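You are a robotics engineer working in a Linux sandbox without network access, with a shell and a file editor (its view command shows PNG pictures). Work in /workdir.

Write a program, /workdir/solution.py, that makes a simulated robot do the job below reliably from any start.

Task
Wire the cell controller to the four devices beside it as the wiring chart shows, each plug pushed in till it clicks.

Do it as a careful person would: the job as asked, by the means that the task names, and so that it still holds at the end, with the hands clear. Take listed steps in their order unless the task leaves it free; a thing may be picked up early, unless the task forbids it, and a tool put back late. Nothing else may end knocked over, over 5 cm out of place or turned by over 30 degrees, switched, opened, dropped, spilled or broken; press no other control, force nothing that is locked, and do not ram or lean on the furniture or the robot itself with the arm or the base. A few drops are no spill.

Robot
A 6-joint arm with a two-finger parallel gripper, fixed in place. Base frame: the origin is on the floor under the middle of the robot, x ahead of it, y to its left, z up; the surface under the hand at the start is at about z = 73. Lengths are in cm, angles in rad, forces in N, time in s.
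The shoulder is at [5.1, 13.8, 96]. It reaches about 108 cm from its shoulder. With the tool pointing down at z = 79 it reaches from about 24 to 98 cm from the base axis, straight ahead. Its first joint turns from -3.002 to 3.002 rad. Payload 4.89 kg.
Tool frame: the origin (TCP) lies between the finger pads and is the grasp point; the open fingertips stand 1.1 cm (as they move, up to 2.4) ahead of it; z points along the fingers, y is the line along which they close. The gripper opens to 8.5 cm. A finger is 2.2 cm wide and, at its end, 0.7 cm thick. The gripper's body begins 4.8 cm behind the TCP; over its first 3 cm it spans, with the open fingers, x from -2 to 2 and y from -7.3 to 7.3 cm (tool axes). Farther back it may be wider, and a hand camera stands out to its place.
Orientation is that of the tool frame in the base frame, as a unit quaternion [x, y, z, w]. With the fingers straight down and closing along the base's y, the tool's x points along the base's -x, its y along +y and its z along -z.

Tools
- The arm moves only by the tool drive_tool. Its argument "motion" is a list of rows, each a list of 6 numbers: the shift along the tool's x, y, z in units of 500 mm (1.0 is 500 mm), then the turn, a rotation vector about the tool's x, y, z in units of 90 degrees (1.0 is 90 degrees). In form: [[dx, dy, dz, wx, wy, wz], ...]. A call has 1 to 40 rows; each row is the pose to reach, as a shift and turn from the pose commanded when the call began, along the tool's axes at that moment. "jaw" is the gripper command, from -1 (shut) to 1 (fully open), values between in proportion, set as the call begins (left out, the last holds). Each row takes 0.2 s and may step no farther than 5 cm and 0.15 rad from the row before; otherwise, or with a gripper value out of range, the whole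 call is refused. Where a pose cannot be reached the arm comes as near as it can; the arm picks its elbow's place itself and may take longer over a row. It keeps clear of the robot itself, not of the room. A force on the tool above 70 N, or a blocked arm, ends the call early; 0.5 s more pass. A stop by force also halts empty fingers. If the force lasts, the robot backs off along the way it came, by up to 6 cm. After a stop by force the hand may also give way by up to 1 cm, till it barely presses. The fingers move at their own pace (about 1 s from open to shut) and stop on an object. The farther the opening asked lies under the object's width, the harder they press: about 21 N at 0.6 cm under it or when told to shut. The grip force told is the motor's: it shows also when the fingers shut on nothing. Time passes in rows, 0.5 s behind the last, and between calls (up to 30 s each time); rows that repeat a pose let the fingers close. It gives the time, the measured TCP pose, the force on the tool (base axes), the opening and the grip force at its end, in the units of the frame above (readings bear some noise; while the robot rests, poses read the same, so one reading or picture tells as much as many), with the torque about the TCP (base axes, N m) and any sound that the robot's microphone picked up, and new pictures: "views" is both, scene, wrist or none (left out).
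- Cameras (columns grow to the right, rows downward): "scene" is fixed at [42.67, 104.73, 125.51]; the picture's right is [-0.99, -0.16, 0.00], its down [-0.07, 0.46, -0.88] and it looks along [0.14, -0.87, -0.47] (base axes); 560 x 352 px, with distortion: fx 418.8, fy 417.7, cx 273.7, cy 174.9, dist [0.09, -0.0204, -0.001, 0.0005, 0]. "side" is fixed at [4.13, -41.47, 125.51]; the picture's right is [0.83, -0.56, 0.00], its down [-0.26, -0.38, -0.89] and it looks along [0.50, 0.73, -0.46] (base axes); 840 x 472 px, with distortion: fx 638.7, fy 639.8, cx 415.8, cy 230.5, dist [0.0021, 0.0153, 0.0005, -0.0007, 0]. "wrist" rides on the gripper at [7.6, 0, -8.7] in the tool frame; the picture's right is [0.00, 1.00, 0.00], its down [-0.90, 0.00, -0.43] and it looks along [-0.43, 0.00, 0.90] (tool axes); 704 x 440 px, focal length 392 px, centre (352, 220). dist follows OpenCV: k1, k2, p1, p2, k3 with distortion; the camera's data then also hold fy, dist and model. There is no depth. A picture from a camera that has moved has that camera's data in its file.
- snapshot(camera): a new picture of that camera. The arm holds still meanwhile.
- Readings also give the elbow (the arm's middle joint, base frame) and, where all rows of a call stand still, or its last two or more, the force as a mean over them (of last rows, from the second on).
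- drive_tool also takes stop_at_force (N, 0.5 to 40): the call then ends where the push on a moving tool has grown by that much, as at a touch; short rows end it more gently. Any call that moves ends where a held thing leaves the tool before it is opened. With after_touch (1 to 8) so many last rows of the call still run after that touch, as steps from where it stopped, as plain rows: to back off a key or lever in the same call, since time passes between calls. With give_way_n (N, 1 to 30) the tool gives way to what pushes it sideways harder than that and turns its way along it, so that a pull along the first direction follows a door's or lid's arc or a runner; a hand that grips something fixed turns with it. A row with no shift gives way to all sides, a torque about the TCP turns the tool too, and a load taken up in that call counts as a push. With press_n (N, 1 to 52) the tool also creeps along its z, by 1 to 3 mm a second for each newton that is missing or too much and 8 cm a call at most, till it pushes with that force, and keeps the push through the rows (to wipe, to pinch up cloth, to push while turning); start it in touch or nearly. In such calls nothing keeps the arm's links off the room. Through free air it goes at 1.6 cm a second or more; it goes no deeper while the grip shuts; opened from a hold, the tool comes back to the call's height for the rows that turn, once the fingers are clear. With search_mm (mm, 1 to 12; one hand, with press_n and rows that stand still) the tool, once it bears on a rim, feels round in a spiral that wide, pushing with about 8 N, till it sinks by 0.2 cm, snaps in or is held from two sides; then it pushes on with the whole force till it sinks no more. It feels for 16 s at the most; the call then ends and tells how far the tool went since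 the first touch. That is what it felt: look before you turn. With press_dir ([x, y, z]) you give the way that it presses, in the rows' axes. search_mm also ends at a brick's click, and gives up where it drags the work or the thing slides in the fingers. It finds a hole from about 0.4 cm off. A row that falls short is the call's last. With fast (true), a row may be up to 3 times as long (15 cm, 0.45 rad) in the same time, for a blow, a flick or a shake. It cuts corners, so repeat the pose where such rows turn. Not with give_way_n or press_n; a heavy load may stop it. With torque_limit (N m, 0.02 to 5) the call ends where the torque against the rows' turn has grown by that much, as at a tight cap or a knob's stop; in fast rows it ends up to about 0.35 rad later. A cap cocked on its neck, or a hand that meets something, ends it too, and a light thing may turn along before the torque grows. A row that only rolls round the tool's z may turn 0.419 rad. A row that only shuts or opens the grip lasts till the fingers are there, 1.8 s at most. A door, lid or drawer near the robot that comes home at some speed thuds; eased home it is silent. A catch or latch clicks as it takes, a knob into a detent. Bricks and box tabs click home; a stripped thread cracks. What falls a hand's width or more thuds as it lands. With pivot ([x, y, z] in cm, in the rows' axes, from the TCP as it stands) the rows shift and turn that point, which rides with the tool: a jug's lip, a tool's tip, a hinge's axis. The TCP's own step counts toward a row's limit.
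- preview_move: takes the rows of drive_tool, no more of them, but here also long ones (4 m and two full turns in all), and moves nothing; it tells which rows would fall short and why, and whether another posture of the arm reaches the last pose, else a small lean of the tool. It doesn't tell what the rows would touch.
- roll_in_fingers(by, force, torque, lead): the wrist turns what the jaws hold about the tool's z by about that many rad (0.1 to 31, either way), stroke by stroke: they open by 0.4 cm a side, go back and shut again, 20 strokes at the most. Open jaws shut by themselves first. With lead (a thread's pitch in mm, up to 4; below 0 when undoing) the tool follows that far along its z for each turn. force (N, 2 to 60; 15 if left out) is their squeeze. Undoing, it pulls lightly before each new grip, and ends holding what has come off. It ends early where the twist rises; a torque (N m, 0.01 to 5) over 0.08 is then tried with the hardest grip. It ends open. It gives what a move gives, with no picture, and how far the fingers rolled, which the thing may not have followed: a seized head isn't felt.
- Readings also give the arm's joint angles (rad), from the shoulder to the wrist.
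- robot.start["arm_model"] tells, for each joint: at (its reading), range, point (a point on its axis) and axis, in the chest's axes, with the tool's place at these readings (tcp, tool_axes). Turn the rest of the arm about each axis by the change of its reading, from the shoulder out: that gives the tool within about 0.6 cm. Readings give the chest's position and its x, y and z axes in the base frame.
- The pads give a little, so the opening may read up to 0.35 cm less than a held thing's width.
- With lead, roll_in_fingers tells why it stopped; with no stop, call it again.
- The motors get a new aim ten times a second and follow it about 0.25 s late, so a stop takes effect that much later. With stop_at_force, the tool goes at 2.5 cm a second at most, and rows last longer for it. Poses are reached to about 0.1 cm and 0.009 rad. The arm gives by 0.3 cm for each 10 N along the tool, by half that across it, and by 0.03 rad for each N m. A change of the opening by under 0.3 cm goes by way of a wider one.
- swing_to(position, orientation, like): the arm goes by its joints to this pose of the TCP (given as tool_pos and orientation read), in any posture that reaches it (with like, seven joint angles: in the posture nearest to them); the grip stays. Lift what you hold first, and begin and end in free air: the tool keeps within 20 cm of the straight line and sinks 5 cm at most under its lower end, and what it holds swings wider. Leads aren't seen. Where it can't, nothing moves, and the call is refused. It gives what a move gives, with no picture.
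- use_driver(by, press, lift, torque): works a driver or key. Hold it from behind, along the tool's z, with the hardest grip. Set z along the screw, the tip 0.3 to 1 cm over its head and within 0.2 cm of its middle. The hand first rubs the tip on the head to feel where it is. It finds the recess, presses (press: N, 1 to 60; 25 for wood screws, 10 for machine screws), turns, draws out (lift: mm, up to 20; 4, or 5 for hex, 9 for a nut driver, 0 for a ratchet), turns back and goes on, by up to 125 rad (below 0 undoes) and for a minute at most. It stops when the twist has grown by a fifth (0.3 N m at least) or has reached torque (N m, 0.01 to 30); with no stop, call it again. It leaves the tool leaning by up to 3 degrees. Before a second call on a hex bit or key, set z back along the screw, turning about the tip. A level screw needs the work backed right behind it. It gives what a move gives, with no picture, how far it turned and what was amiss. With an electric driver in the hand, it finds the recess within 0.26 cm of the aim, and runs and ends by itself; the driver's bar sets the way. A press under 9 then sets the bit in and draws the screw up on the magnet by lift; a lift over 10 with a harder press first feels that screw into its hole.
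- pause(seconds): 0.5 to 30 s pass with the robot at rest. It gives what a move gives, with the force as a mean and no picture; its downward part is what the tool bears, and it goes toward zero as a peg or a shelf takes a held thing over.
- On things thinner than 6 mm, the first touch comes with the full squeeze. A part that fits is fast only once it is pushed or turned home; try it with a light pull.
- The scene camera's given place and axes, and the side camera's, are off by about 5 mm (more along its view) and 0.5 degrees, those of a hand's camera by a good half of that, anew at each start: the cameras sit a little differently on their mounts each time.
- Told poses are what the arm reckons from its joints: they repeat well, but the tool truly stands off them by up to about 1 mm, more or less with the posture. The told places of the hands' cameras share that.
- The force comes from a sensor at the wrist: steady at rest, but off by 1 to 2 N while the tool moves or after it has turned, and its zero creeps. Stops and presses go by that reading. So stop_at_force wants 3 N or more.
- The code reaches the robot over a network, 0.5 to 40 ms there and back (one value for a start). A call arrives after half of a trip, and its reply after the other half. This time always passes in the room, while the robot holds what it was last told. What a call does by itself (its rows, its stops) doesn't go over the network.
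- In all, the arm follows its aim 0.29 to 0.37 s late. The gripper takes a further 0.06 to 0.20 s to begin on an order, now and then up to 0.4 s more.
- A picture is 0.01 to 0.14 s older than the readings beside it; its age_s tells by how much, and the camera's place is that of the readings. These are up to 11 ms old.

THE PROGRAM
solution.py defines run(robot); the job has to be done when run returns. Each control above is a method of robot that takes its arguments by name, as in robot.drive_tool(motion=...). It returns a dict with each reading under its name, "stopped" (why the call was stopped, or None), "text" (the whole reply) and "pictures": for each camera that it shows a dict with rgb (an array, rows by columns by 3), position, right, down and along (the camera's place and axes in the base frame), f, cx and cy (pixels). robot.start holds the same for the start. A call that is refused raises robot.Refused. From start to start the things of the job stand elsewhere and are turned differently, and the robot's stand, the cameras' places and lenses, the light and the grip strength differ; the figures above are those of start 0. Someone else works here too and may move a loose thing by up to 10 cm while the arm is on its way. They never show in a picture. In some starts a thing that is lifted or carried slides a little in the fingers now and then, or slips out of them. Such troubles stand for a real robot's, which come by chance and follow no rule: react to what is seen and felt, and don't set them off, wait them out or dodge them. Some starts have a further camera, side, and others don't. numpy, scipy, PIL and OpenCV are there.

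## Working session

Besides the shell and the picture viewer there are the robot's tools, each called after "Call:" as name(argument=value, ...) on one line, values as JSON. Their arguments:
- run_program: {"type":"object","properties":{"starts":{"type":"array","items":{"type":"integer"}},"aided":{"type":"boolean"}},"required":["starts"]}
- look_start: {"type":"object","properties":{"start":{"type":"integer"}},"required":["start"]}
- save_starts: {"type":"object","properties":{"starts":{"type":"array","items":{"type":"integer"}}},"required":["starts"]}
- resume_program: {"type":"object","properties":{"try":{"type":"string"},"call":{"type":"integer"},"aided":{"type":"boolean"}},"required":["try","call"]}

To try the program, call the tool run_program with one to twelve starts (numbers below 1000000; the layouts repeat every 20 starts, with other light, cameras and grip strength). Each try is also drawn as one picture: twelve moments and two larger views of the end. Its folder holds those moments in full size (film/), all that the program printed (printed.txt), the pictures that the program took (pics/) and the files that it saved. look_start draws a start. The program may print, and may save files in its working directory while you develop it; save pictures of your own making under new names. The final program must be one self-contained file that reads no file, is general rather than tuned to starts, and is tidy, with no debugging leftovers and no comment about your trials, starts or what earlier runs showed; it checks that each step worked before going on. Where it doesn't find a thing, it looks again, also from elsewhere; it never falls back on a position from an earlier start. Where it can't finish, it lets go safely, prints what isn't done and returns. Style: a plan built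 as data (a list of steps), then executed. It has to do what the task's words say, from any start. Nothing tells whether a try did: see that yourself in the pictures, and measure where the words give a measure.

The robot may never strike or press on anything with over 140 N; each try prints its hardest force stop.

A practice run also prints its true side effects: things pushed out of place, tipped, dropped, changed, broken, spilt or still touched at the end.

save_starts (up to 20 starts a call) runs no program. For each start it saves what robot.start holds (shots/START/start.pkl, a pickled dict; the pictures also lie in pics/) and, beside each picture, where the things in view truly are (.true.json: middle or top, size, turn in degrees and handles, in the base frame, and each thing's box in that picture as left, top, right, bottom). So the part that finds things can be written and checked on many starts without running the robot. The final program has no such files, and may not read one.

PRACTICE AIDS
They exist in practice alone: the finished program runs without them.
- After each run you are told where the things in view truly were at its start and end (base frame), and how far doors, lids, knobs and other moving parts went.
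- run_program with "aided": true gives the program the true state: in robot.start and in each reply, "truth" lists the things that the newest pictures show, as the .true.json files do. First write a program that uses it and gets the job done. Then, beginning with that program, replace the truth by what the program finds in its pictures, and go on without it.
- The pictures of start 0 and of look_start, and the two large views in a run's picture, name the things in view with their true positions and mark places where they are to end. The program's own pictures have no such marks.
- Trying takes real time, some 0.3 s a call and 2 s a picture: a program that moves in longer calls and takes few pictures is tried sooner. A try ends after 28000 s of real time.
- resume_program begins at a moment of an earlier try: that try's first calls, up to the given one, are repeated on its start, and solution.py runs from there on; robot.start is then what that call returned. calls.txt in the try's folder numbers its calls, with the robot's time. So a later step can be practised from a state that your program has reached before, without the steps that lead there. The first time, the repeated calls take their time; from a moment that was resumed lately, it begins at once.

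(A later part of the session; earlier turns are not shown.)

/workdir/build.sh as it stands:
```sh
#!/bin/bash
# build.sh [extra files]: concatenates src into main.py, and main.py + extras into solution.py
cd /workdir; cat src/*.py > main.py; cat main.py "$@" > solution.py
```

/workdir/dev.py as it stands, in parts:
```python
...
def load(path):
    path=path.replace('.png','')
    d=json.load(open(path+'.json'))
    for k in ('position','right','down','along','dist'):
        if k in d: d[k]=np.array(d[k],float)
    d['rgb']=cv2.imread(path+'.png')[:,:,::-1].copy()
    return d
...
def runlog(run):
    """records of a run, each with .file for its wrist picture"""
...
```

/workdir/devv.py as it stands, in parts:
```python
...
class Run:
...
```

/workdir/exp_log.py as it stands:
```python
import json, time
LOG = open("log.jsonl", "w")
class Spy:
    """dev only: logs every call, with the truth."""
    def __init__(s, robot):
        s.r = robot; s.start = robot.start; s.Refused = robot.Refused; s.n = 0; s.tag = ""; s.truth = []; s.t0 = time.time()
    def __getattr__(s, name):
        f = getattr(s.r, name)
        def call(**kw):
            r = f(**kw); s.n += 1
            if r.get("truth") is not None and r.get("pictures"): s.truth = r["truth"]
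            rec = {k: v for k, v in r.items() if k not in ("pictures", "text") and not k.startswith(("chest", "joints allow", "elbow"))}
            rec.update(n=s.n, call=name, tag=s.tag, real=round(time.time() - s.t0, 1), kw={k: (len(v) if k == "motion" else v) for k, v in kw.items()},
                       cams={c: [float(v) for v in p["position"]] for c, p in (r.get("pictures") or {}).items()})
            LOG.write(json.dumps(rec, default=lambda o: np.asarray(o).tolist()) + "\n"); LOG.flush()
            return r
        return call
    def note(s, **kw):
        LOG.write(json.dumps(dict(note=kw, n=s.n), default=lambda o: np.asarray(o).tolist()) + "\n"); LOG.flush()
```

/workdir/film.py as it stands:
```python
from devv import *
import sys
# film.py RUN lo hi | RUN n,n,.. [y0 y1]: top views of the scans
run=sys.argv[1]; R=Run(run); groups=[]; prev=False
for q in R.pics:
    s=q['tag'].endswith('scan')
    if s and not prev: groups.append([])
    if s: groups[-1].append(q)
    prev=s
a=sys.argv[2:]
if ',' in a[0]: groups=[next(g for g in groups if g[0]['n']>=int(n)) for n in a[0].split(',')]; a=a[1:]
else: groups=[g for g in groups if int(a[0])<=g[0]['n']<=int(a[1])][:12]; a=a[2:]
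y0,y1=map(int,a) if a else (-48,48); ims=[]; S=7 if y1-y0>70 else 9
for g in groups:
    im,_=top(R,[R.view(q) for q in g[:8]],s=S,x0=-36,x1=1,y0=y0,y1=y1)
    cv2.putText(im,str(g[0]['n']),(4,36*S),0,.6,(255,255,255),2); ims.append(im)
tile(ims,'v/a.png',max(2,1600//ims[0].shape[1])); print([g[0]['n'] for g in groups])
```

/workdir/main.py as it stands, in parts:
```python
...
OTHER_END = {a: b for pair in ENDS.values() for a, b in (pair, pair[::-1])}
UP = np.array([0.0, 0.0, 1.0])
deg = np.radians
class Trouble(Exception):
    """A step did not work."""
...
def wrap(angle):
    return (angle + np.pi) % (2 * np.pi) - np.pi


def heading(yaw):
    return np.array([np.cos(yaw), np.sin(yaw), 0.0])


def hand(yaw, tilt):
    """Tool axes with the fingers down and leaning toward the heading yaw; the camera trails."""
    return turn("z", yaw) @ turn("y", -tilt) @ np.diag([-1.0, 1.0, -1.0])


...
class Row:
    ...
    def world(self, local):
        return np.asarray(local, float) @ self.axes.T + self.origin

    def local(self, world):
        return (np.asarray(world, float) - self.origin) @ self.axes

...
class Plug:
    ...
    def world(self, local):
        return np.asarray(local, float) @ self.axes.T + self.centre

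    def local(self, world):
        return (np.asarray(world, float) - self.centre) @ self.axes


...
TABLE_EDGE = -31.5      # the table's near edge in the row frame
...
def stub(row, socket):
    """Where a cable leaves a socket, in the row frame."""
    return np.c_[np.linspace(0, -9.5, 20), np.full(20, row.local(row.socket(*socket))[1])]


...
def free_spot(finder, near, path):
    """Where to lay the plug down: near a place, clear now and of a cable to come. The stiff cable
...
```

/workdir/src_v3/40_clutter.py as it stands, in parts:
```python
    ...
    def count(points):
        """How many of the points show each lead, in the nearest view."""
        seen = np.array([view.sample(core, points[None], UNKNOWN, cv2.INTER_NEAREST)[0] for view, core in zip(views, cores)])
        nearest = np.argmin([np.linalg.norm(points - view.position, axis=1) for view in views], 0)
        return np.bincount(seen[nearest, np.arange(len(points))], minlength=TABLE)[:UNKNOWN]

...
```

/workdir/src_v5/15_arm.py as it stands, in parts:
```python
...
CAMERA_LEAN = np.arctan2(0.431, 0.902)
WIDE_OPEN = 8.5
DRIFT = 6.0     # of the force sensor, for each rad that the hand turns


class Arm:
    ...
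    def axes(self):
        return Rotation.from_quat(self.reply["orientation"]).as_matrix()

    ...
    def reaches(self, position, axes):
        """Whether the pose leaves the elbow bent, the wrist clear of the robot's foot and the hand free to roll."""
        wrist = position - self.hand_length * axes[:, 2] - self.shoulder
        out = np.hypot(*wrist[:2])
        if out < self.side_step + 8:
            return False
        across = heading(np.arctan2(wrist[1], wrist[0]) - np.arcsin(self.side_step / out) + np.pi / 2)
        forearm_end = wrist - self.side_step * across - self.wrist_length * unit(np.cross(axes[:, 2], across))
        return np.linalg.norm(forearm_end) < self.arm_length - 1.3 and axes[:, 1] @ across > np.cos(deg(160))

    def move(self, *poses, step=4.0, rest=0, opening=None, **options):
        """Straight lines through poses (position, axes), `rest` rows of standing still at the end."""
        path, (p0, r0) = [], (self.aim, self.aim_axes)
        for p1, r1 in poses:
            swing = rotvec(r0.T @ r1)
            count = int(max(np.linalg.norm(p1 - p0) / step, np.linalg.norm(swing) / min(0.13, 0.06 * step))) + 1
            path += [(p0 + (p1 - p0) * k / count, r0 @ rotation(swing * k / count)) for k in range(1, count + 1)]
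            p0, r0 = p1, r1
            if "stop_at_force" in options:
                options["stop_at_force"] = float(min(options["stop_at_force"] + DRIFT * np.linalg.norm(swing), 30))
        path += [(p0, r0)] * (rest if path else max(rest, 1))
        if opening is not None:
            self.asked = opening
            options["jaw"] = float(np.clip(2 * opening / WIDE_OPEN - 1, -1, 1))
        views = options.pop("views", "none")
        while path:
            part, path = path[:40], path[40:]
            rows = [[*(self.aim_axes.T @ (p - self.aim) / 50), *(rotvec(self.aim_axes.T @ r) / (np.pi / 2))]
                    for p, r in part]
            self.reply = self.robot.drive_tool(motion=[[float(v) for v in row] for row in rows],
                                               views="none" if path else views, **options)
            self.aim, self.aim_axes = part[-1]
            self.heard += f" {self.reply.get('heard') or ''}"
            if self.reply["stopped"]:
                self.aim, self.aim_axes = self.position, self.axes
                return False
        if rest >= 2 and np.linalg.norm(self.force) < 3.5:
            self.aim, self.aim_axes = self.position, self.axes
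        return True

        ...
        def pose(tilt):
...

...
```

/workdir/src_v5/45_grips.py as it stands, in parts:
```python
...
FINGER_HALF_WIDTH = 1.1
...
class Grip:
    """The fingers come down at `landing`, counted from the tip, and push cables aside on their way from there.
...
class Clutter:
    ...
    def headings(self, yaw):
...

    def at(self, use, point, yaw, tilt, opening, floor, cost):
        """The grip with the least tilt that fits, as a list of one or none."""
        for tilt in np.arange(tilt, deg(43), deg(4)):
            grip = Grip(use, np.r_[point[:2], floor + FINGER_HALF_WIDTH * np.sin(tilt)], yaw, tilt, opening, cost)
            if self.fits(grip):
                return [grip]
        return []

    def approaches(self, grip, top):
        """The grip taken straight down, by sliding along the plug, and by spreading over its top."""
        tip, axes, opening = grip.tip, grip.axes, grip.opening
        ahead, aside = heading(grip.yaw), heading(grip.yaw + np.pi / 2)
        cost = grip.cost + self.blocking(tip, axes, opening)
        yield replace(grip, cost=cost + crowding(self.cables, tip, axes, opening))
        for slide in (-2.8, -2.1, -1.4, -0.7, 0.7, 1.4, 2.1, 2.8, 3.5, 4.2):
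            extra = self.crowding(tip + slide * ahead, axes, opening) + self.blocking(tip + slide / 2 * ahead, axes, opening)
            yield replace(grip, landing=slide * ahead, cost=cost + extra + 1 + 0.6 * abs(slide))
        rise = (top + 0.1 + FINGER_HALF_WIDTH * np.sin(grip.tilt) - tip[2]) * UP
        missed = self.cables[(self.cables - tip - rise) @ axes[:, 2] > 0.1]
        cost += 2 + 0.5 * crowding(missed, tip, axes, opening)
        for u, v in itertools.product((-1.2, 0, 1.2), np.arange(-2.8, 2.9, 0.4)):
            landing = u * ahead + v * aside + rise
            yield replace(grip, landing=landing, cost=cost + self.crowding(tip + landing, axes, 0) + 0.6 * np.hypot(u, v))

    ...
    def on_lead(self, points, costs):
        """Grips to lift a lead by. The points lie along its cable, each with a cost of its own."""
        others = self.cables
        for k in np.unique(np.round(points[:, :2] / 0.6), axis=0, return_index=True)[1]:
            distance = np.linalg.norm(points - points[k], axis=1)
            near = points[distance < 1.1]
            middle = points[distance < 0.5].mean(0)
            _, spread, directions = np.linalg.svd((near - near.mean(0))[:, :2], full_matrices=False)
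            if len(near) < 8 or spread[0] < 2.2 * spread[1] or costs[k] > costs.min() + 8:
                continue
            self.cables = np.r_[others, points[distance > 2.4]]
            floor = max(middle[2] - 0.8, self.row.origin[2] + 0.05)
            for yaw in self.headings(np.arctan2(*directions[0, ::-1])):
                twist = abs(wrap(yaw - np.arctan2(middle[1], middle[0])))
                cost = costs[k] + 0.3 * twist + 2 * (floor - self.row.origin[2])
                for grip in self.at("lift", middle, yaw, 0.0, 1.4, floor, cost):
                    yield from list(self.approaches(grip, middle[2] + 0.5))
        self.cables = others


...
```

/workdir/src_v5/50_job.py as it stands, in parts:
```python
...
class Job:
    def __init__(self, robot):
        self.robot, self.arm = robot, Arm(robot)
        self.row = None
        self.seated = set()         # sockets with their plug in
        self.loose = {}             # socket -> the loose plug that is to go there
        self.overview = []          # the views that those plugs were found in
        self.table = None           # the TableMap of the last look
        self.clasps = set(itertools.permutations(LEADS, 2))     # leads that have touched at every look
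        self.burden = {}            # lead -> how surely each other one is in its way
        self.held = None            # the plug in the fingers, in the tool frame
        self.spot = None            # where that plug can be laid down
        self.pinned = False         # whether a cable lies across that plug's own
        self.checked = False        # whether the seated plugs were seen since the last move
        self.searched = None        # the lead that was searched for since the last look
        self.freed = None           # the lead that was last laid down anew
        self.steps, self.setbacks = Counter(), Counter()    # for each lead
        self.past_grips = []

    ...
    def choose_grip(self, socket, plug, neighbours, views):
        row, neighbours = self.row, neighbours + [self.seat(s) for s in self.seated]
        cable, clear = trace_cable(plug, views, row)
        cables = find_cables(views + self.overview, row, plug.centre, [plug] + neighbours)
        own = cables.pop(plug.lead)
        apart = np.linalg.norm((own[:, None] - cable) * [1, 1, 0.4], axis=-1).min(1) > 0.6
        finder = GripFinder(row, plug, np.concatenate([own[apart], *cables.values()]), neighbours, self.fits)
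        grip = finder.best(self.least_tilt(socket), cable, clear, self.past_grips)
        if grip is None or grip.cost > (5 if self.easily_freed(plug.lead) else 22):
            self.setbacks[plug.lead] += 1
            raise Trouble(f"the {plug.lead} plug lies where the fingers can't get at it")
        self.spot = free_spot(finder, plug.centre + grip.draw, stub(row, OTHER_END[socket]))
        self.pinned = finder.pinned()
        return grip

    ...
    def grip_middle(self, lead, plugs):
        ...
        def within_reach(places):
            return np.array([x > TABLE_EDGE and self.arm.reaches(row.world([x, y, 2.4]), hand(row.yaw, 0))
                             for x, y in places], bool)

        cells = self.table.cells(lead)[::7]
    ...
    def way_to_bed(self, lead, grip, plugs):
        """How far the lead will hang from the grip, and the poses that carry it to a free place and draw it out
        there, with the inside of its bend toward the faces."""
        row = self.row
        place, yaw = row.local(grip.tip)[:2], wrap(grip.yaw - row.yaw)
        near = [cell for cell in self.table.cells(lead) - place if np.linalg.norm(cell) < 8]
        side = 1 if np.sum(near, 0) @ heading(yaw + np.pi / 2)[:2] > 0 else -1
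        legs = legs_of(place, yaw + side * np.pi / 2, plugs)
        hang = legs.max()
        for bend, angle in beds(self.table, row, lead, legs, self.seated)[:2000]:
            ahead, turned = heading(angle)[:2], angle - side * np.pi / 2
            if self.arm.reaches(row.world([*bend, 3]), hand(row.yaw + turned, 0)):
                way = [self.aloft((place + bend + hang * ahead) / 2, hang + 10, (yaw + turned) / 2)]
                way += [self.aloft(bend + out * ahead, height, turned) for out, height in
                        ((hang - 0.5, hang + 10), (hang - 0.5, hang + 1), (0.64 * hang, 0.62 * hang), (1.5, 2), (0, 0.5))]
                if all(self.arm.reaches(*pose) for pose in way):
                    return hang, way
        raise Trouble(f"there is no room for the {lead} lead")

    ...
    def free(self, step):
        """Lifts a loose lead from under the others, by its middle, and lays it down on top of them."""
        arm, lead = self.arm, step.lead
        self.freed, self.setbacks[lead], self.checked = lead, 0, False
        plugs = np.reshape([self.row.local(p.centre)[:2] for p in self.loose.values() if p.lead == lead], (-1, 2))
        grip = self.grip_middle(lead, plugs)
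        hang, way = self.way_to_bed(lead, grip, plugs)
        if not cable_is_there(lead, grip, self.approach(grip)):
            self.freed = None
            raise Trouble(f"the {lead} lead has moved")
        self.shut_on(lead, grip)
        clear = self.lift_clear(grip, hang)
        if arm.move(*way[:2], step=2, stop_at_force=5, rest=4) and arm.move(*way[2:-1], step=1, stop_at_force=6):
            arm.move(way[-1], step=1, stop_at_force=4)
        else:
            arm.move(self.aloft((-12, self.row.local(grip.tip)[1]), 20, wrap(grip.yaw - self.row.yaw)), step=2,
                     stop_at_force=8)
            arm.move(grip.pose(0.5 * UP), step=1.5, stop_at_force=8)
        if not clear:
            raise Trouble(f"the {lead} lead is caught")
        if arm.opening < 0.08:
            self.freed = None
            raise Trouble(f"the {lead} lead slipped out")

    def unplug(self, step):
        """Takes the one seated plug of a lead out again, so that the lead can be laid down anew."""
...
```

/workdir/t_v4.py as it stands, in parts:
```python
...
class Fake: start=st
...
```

```bash
cd /workdir && python - <<'EOF'
from devv import *
import pickle
st=pickle.load(open(glob.glob('shots/*/start.pkl')[0],'rb'))
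for k,v in st['arm_model'].items(): print(k,np.round(v,2).tolist())
K='out of reach, approached as far as the arm can'
J=[]
for run in sorted(glob.glob('runs/024*')+glob.glob('runs/014*')):
    for r in runlog(run[5:]):
        if K in r and r['n'] in (448,309,311,345,408,440,451,462,473): print(run[5:],r['n'],r['joint angles'])
        elif 'joint angles' in r and K not in r: J.append(r['joint angles'])
J=np.array(J); print(J.min(0),J.max(0)); print(J[np.argsort(-J[:,3])[:12]])
EOF
```

```text
at [0.92, 0.24, 0.0, 1.66, 1.89, 1.57, 0.91]
range [[-2.97, 2.97], [-1.66, 1.95], [0.0, 0.0], [0.03, 2.86], [-1.15, 4.76], [-2.97, 2.97], [-3.05, 3.05]]
point [[6.0, 0.0, 0.0], [-4.94, 8.42, 0.0], [-4.94, 8.42, 0.0], [11.49, 8.28, 41.33], [34.16, 37.75, 28.88], [24.09, 45.49, 28.88], [30.19, 53.41, 18.88]]
axis [[0.0, 0.0, 1.0], [-0.79, 0.61, 0.0], [0.0, 0.0, 0.0], [-0.79, 0.61, 0.0], [0.79, -0.61, 0.0], [-0.61, -0.79, 0.0], [0.0, -0.0, -1.0]]Traceback (most recent call last):
  File "<stdin>", line 4, in <module>
    return _wrapfunc(a, 'round', decimals=decimals, out=out)
    return _wrapit(obj, method, *args, **kwds)
    result = getattr(arr, method)(*args, **kwds)
numpy._core._exceptions._UFuncOutputCastingError: Cannot cast ufunc 'multiply' output from dtype('float64') to dtype('bool') with casting rule 'same_kind'
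```

```bash
cd /workdir && python - <<'EOF'
from devv import *
import pickle
st=pickle.load(open(glob.glob('shots/*/start.pkl')[0],'rb'))
print({k:v for k,v in st['arm_model'].items() if k not in('at','range','point','axis')})
K='out of reach, approached as far as the arm can'
J=[]
for run in sorted(glob.glob('runs/024*')+glob.glob('runs/014*')):
    for r in runlog(run[5:]):
        if K in r and r['n'] in (448,309,311,345,408,440,451,462,473): print(run[5:],r['n'],r['joint angles'])
        elif 'joint angles' in r and K not in r: J.append(r['joint angles'])
J=np.array(J); print(J.min(0),J.max(0)); print(J[np.argsort(-J[:,3])[:14]])
EOF
```

```text
{'slides': [False, False, False, False, False, False, False], 'tcp': [30.2, 53.41, 4.68], 'tool_axes': [[-1.0, -0.0011, -0.0004], [-0.0011, 1.0, -0.0005], [0.0004, -0.0005, -1.0]]}
014_start95 448 [-0.531, -0.426, 0.0, 2.77, 2.34, 1.571, -0.389]
024_start108 309 [-0.562, -0.684, 0.0, 2.443, 2.361, 1.232, -3.056]
024_start108 311 [-0.564, -0.616, 0.0, 2.573, 2.566, 1.23, -3.056]
024_start115 345 [-0.52, -0.435, 0.0, 2.775, 2.34, 1.574, -0.368]
024_start115 408 [-0.436, -0.333, 0.0, 2.637, 2.346, 1.566, -3.054]
024_start115 440 [-0.415, -0.375, 0.0, 2.772, 2.484, 1.346, -1.206]
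024_start115 451 [-0.487, -0.494, 0.0, 2.773, 2.347, 1.34, -1.29]
024_start115 462 [-0.579, -0.628, 0.0, 2.77, 2.187, 1.335, -1.374]
024_start115 473 [-0.621, -0.681, 0.0, 2.766, 2.119, 1.326, -1.424]
[-1.354 -0.848  0.     0.361  1.058  1.183 -3.063] [1.096 1.18  0.    2.766 3.437 2.03  2.791]
[[-0.623 -0.681  0.     2.766  2.119  1.326 -1.424]
 [ 0.213 -0.389  0.     2.702  2.688  1.648  0.195]
 [-0.311 -0.576  0.     2.698  2.353  1.494 -0.298]
 [ 0.236  0.171  0.     2.693  2.866  1.571  2.335]
 [-1.026 -0.546  0.     2.693  2.384  1.515 -0.236]
 [ 0.236  0.171  0.     2.693  2.866  1.571  2.335]
 [-1.349  0.168  0.     2.691  2.855  1.571 -2.138]
 [-1.349  0.168  0.     2.691  2.855  1.571 -2.138]
 [ 0.194 -0.534  0.     2.69   2.398  1.618  0.195]
 [-0.824  0.173  0.     2.688  2.861  1.569  0.051]
 [-0.826  0.173  0.     2.688  2.861  1.569  0.051]
 [ 0.183 -0.534  0.     2.686  2.395  1.614  0.176]
 [-0.243 -0.541  0.     2.683  2.372  1.513 -0.236]
 [-0.843  0.18   0.     2.681  2.862  1.573 -2.758]]
```

```bash
cd /workdir && sed -n 3,60p runs/024_start108/steps.txt | cut -c1-110; python film.py 024_start108 50,100,150,200,215,255,265,290,312,345,365,385,410,430 -36 26
```

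```text
59 orange 4 -6.9,-9.3,0.7 -4 m0.99 wire t14 L[0. 0. 0.] c0.0 
81 orange POWER -7.1,-13.6,0.7 -23 m0.99 wire t14 L[0. 0. 0.] c0.0 
103 purple 6 -12.5,-29.0,0.7 -17 m0.99 wire t14 L[0. 0. 0.] c0.0 
125 purple CLAMP -13.7,-32.2,0.7 -72 m0.99 wire t14 L[0. 0. 0.] c0.0 
144 free yellow
   at [-27.2 -20.7   0. ] yaw -88 c1.4 L[0. 0. 0.] -> [-26. -30.] from [ -6. -30.  25.]
153   clear True hang 21 at [-27. -21.  39.]
165 yellow 7 -7.6,-26.0,0.7 -0 m0.99 wire t14 L[0. 0. 0.] c0.0 
187 yellow SIGNAL -8.1,-33.2,0.7 -48 m0.99 wire t14 L[0. 0. 0.] c0.0 
206 free black
   at [-18.6  18.4   0.7] yaw 15 c5.9 L[-2.  -0.6 -0. ] -> [-31.  13.] from [-18.  -3.  25.]
214 ! the fingers shut to 0.00 cm at the black lead
223 black VENT -10.6,0.3,0.7 -70 m0.99 wire t14 L[0. 0. 0.] c0.4 pinned
247 black 5 -2.2,0.1,0.7 -33 m0.98 pull t4 L[ 0.  -0.   0.7] c18.4 pinned
254 ! the fingers shut to 0.03 cm at the black lead
263 ! the black plug lies where the fingers can't get at it
270 black 5 -2.3,0.3,0.7 -29 m0.98 pull t4 L[-0.6 -0.3  0. ] c17.5 pinned
284 unplug black
297 free black
   at [-13.1 -10.8   1.8] yaw 84 c6.9 L[0. 0. 0.] -> [-31. -35.] from [-22. -15.  26.]
308   clear True hang 24 at [  4. -11.  51.]
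319 black VENT -16.4,-16.1,0.8 151 m0.99 shift t6 L[0. 0. 0.] c8.3 pinned
337 black 5 -16.2,-15.6,0.9 109 m0.96 shift t6 L[-0.   0.5  1.6] c9.7 pinned
355 free black
   at [ -5.3 -12.    2.3] yaw 3 c14.2 L[0. 0. 0.] -> [-32. -28.] from [ -4. -18.  33.]
364   clear True hang 29 at [ -5. -12.  56.]
377 black 5 -12.4,-19.7,0.8 -29 m0.97 wire t14 L[-2.7 -0.  -0.6] c4.9 pinned
383 ! the fingers shut to 0.16 cm at the black lead
392 black 5 -10.0,-20.2,0.9 -26 m0.99 wire t14 L[-2.8 -0.1 -0.2] c6.6 pinned
417 blue DATA -13.8,21.8,0.7 1 m0.99 wire t14 L[0. 0. 0.] c0.0 
439 blue 1 -11.3,18.7,0.7 -48 m0.99 wire t14 L[0. 0. 0.] c0.0 
458 free green
   at [-25.9  32.2   0. ] yaw 75 c1.3 L[0. 0. 0.] -> [-31.  -0.] from [-13.  11.  25.]
467   clear True hang 22 at [-26.  32.  40.]
479 green DATA -18.0,13.2,0.7 31 m0.99 wire t14 L[0. 0. 0.] c0.0 
501 green 2 -11.8,4.3,0.7 -39 m0.99 wire t26 L[0. 0. 0.] c1.8 pinned
525 black VENT -19.7,-32.9,0.7 -82 m0.99 wire t14 L[0. 0. 0.] c0.0 
540 check None
[53, 119, 159, 203, 217, 257, 281, 313, 313, 352, 371, 386, 411, 433]
```

View /workdir/v/a.png

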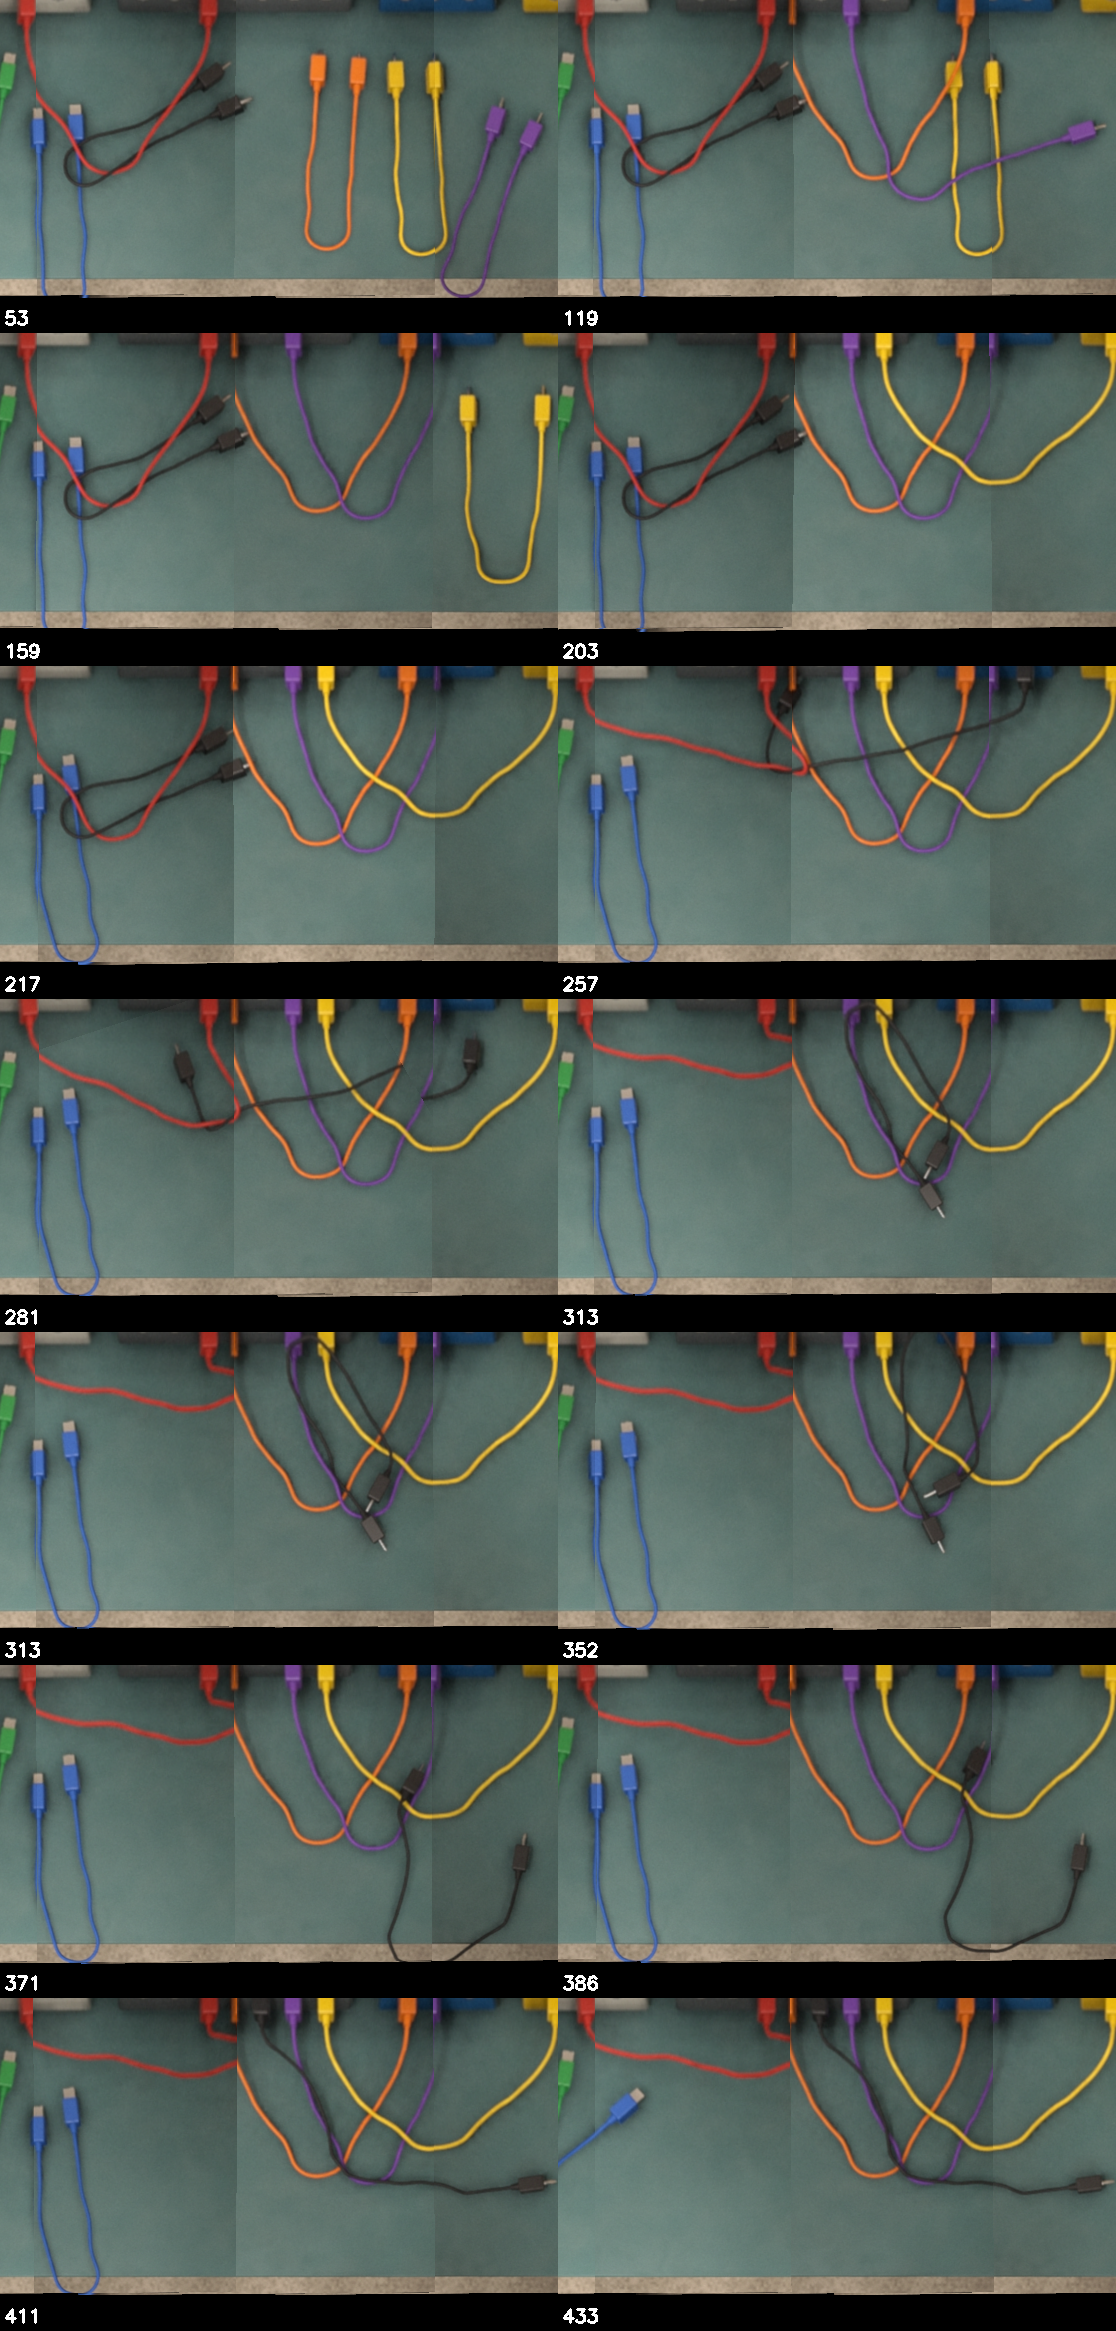

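```bash
cd /workdir && python - <<'EOF'
def sub(f,a,b):
    s=open(f).read(); assert s.count(a)==1,(f,a,s.count(a)); open(f,'w').write(s.replace(a,b))
A='src/15_arm.py'; J='src/50_job.py'; G='src/45_grips.py'
sub(A,'''        """Whether the pose leaves the elbow bent, the wrist clear of the robot's foot and the hand free to roll."""''',
      '''        """Whether the pose leaves the elbow neither stretched nor folded, and the hand free to roll."""''')
sub(A,'''        return np.linalg.norm(forearm_end) < self.arm_length - 1.3 and axes[:, 1] @ across > np.cos(deg(160))''',
      '''        return FOLDED < np.linalg.norm(forearm_end) < self.arm_length - 1.3 and axes[:, 1] @ across > np.cos(deg(160))''')
sub(A,'''WIDE_OPEN = 8.5
''','''WIDE_OPEN = 8.5
FOLDED = 17.0   # the least distance from the shoulder to the end of the forearm
''')
sub(A,'''            if self.reply["stopped"]:''','''            if self.reply["stopped"] or "out of reach" in self.reply["text"]:''')
sub(G,'''        for tilt in np.arange(tilt, deg(43), deg(4)):
            grip = Grip(use, np.r_[point[:2], floor + FINGER_HALF_WIDTH * np.sin(tilt)], yaw, tilt, opening, cost)''',
'''        tilts = np.arange(-deg(32) if use == "lift" else tilt, deg(43), deg(4))
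        for tilt in sorted(tilts, key=abs):
            grip = Grip(use, np.r_[point[:2], floor + FINGER_HALF_WIDTH * abs(np.sin(tilt))], yaw, tilt, opening, cost)''')
sub(G,'''        rise = (top + 0.1 + FINGER_HALF_WIDTH * np.sin(grip.tilt) - tip[2]) * UP''','''        rise = (top + 0.1 + FINGER_HALF_WIDTH * abs(np.sin(grip.tilt)) - tip[2]) * UP''')
sub(G,'''            floor = max(middle[2] - 0.8, self.row.origin[2] + 0.05)
            for yaw in self.headings(np.arctan2(*directions[0, ::-1])):
                twist = abs(wrap(yaw - np.arctan2(middle[1], middle[0])))
                cost = costs[k] + 0.3 * twist + 2 * (floor - self.row.origin[2])
''','''            height = middle[2] - self.row.origin[2]
            for yaw, depth in itertools.product(self.headings(np.arctan2(*directions[0, ::-1])),
                                                {min(depth, height - 0.05) for depth in (0.8, 1.6)}):
                twist = abs(wrap(yaw - np.arctan2(middle[1], middle[0])))
                floor, cost = middle[2] - depth, costs[k] + 0.3 * twist + 2 * (height - depth)
''')
sub(J,'''            return np.array([x > TABLE_EDGE and self.arm.reaches(row.world([x, y, 2.4]), hand(row.yaw, 0))
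                             for x, y in places], bool)
''','''            grips = [Grip("lift", row.origin, row.yaw, tilt, 0) for tilt in deg([0, -25, 25])]
            return np.array([x > TABLE_EDGE and any(self.arm.reaches(*grip.pose(row.axes @ [x, y, 0])) for grip in grips)
                             for x, y in places], bool)
''')
sub(J,'''            if self.arm.reaches(row.world([*bend, 3]), hand(row.yaw + turned, 0)):''',
'''            if all(self.arm.reaches(row.world([*bend, 3]), hand(row.yaw + t, 0)) for t in np.linspace(yaw, turned, 12)):''')
sub(J,'''        self.steps, self.setbacks = Counter(), Counter()    # for each lead''','''        self.steps, self.setbacks, self.lifts = Counter(), Counter(), Counter()     # for each lead''')
sub(J,'''        """Lifts a loose lead from under the others, by its middle, and lays it down on top of them."""
        arm, lead = self.arm, step.lead
        self.freed, self.setbacks[lead], self.checked = lead, 0, False
''','''        """Lifts a loose lead from under the others, by its middle, and lays it down on top of them.
        After three misses its plugs are tried as they lie."""
        arm, lead = self.arm, step.lead
        self.checked = False
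        self.lifts[lead] += 1
        if self.lifts[lead] % 3 == 0:
            self.freed, self.setbacks[lead] = lead, 0
''')
sub(J,'''            self.freed = None
            raise Trouble(f"the {lead} lead has moved")''','''            raise Trouble(f"the {lead} lead has moved")''')
sub(J,'''            self.freed = None
            raise Trouble(f"the {lead} lead slipped out")
''','''            raise Trouble(f"the {lead} lead slipped out")
        self.freed, self.setbacks[lead], self.lifts[lead] = lead, 0, 0
''')
sub(J,'''        self.spot = free_spot(finder, plug.centre + grip.draw, stub(row, OTHER_END[socket]))
''','''        near = plug.centre + grip.draw
        if grip.use == "wire":      # it would be laid down on coming back from the socket, and pushing it back kinks it
            near = near + (-8 - row.local(near)[0]) * heading(row.yaw)
        self.spot = free_spot(finder, near, stub(row, OTHER_END[socket]))
''')
EOF
./build.sh && python - <<'EOF'
from t_v4 import *
j=M.Job(Fake()); a=j.arm
for run in ('024_start115','024_start108'):
    R=Run(run); bad=[]
    for r in R.recs:
        if 'tool_pos' in r:
            ok=a.reaches(np.array(r['tool_pos']),Rot.from_quat(r['orientation']).as_matrix())
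            bad.append((r['joint angles'][3],ok,r['joint angles'][6]))
    print([b[:2] for b in sorted(set(bad),reverse=True)[:30:2]])
EOF
python t_v4b.py; grep -c "out of reach" runs/024_start115/printed.txt; python - <<'EOF'
import pickle,glob
print(pickle.load(open(glob.glob('/workdir/shots/*/start.pkl')[0],'rb'))['text'][:600])
EOF
```

```text
[(2.775, np.False_), (2.773, np.False_), (2.772, np.False_), (2.77, np.False_), (2.698, np.True_), (2.69, np.True_), (2.679, np.True_), (2.677, np.True_), (2.677, np.True_), (2.676, np.True_), (2.669, np.True_), (2.667, np.True_), (2.665, np.True_), (2.663, np.True_), (2.658, np.True_)]
[(2.681, np.True_), (2.663, np.True_), (2.637, np.True_), (2.616, np.True_), (2.599, np.True_), (2.585, np.True_), (2.573, np.False_), (2.534, np.True_), (2.487, np.True_), (2.482, np.True_), (2.471, np.True_), (2.45, np.True_), (2.443, np.True_), (2.417, np.True_), (2.414, np.True_)]
013_start60 black [-26.1   2.8   0. ] 67 1.6 [0. 0. 0.] [-12.9 -26.3  25.3] [-31.5 -37.    2.9] 0.7 0.1s
013_start60 blue [-31.3  16.3   0. ] 18 2.7 [0. 0. 0.] [-4.9 31.1 26.9] [-26.5  39.    2.9] 0.8 0.1s
013_start60 yellow [-25.  -18.1   0. ] 73 1.4 [0. 0. 0.] [-10.5 -23.   24.9] [-31.5 -23.    2.9] 0.9 0.1s
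013_start73 black [-24.6   6.1   0. ] 69 1.8 [0. 0. 0.] [-6.2 -0.2 25.6] [-27.5  -4.    2.9] 0.5 0.1s
013_start73 blue [-25.5  19.3   0. ] -46 2.2 [0. 0. 0.] [-6.3 22.3 25.4] [-26.5  15.    2.9] 0.8 0.1s
013_start73 yellow [-25.9 -20.6   0. ] 100 4.4 [-0.7 -1.   1.5] [ -5.6 -19.   24.8] [-26.5 -19.    2.9] 0.9 0.1s
0
t: 0.0
tool_pos: [30.2, 53.42, 100.69]
orientation: [-0.001, 1.0, 0.0, 0.0]
contact_force: [0.0, 0.0, 0.0]
wrist_torque: [0.0, 0.0, 0.0]
grip_width: 8.53
grip_force: 0.1
joint angles: [0.915, 0.236, 0.0, 1.658, 1.894, 1.571, 0.915]
elbow: [11.5, 8.3, 137.29]
chest position: [-0.01, -0.0, 96.0]
chest axes: [[1.0, 0.0, 0.0], [0.0, 1.0, 0.0], [0.0, 0.0, 1.0]]
```

```bash
cd /workdir && python -u t_v4b.py | wc -l && ./build.sh exp_log.py exp_dev.py && python -c "import solution" && rm -f log.jsonl && rm -rf src_v6 && cp -r src src_v6
```

```text
12
```

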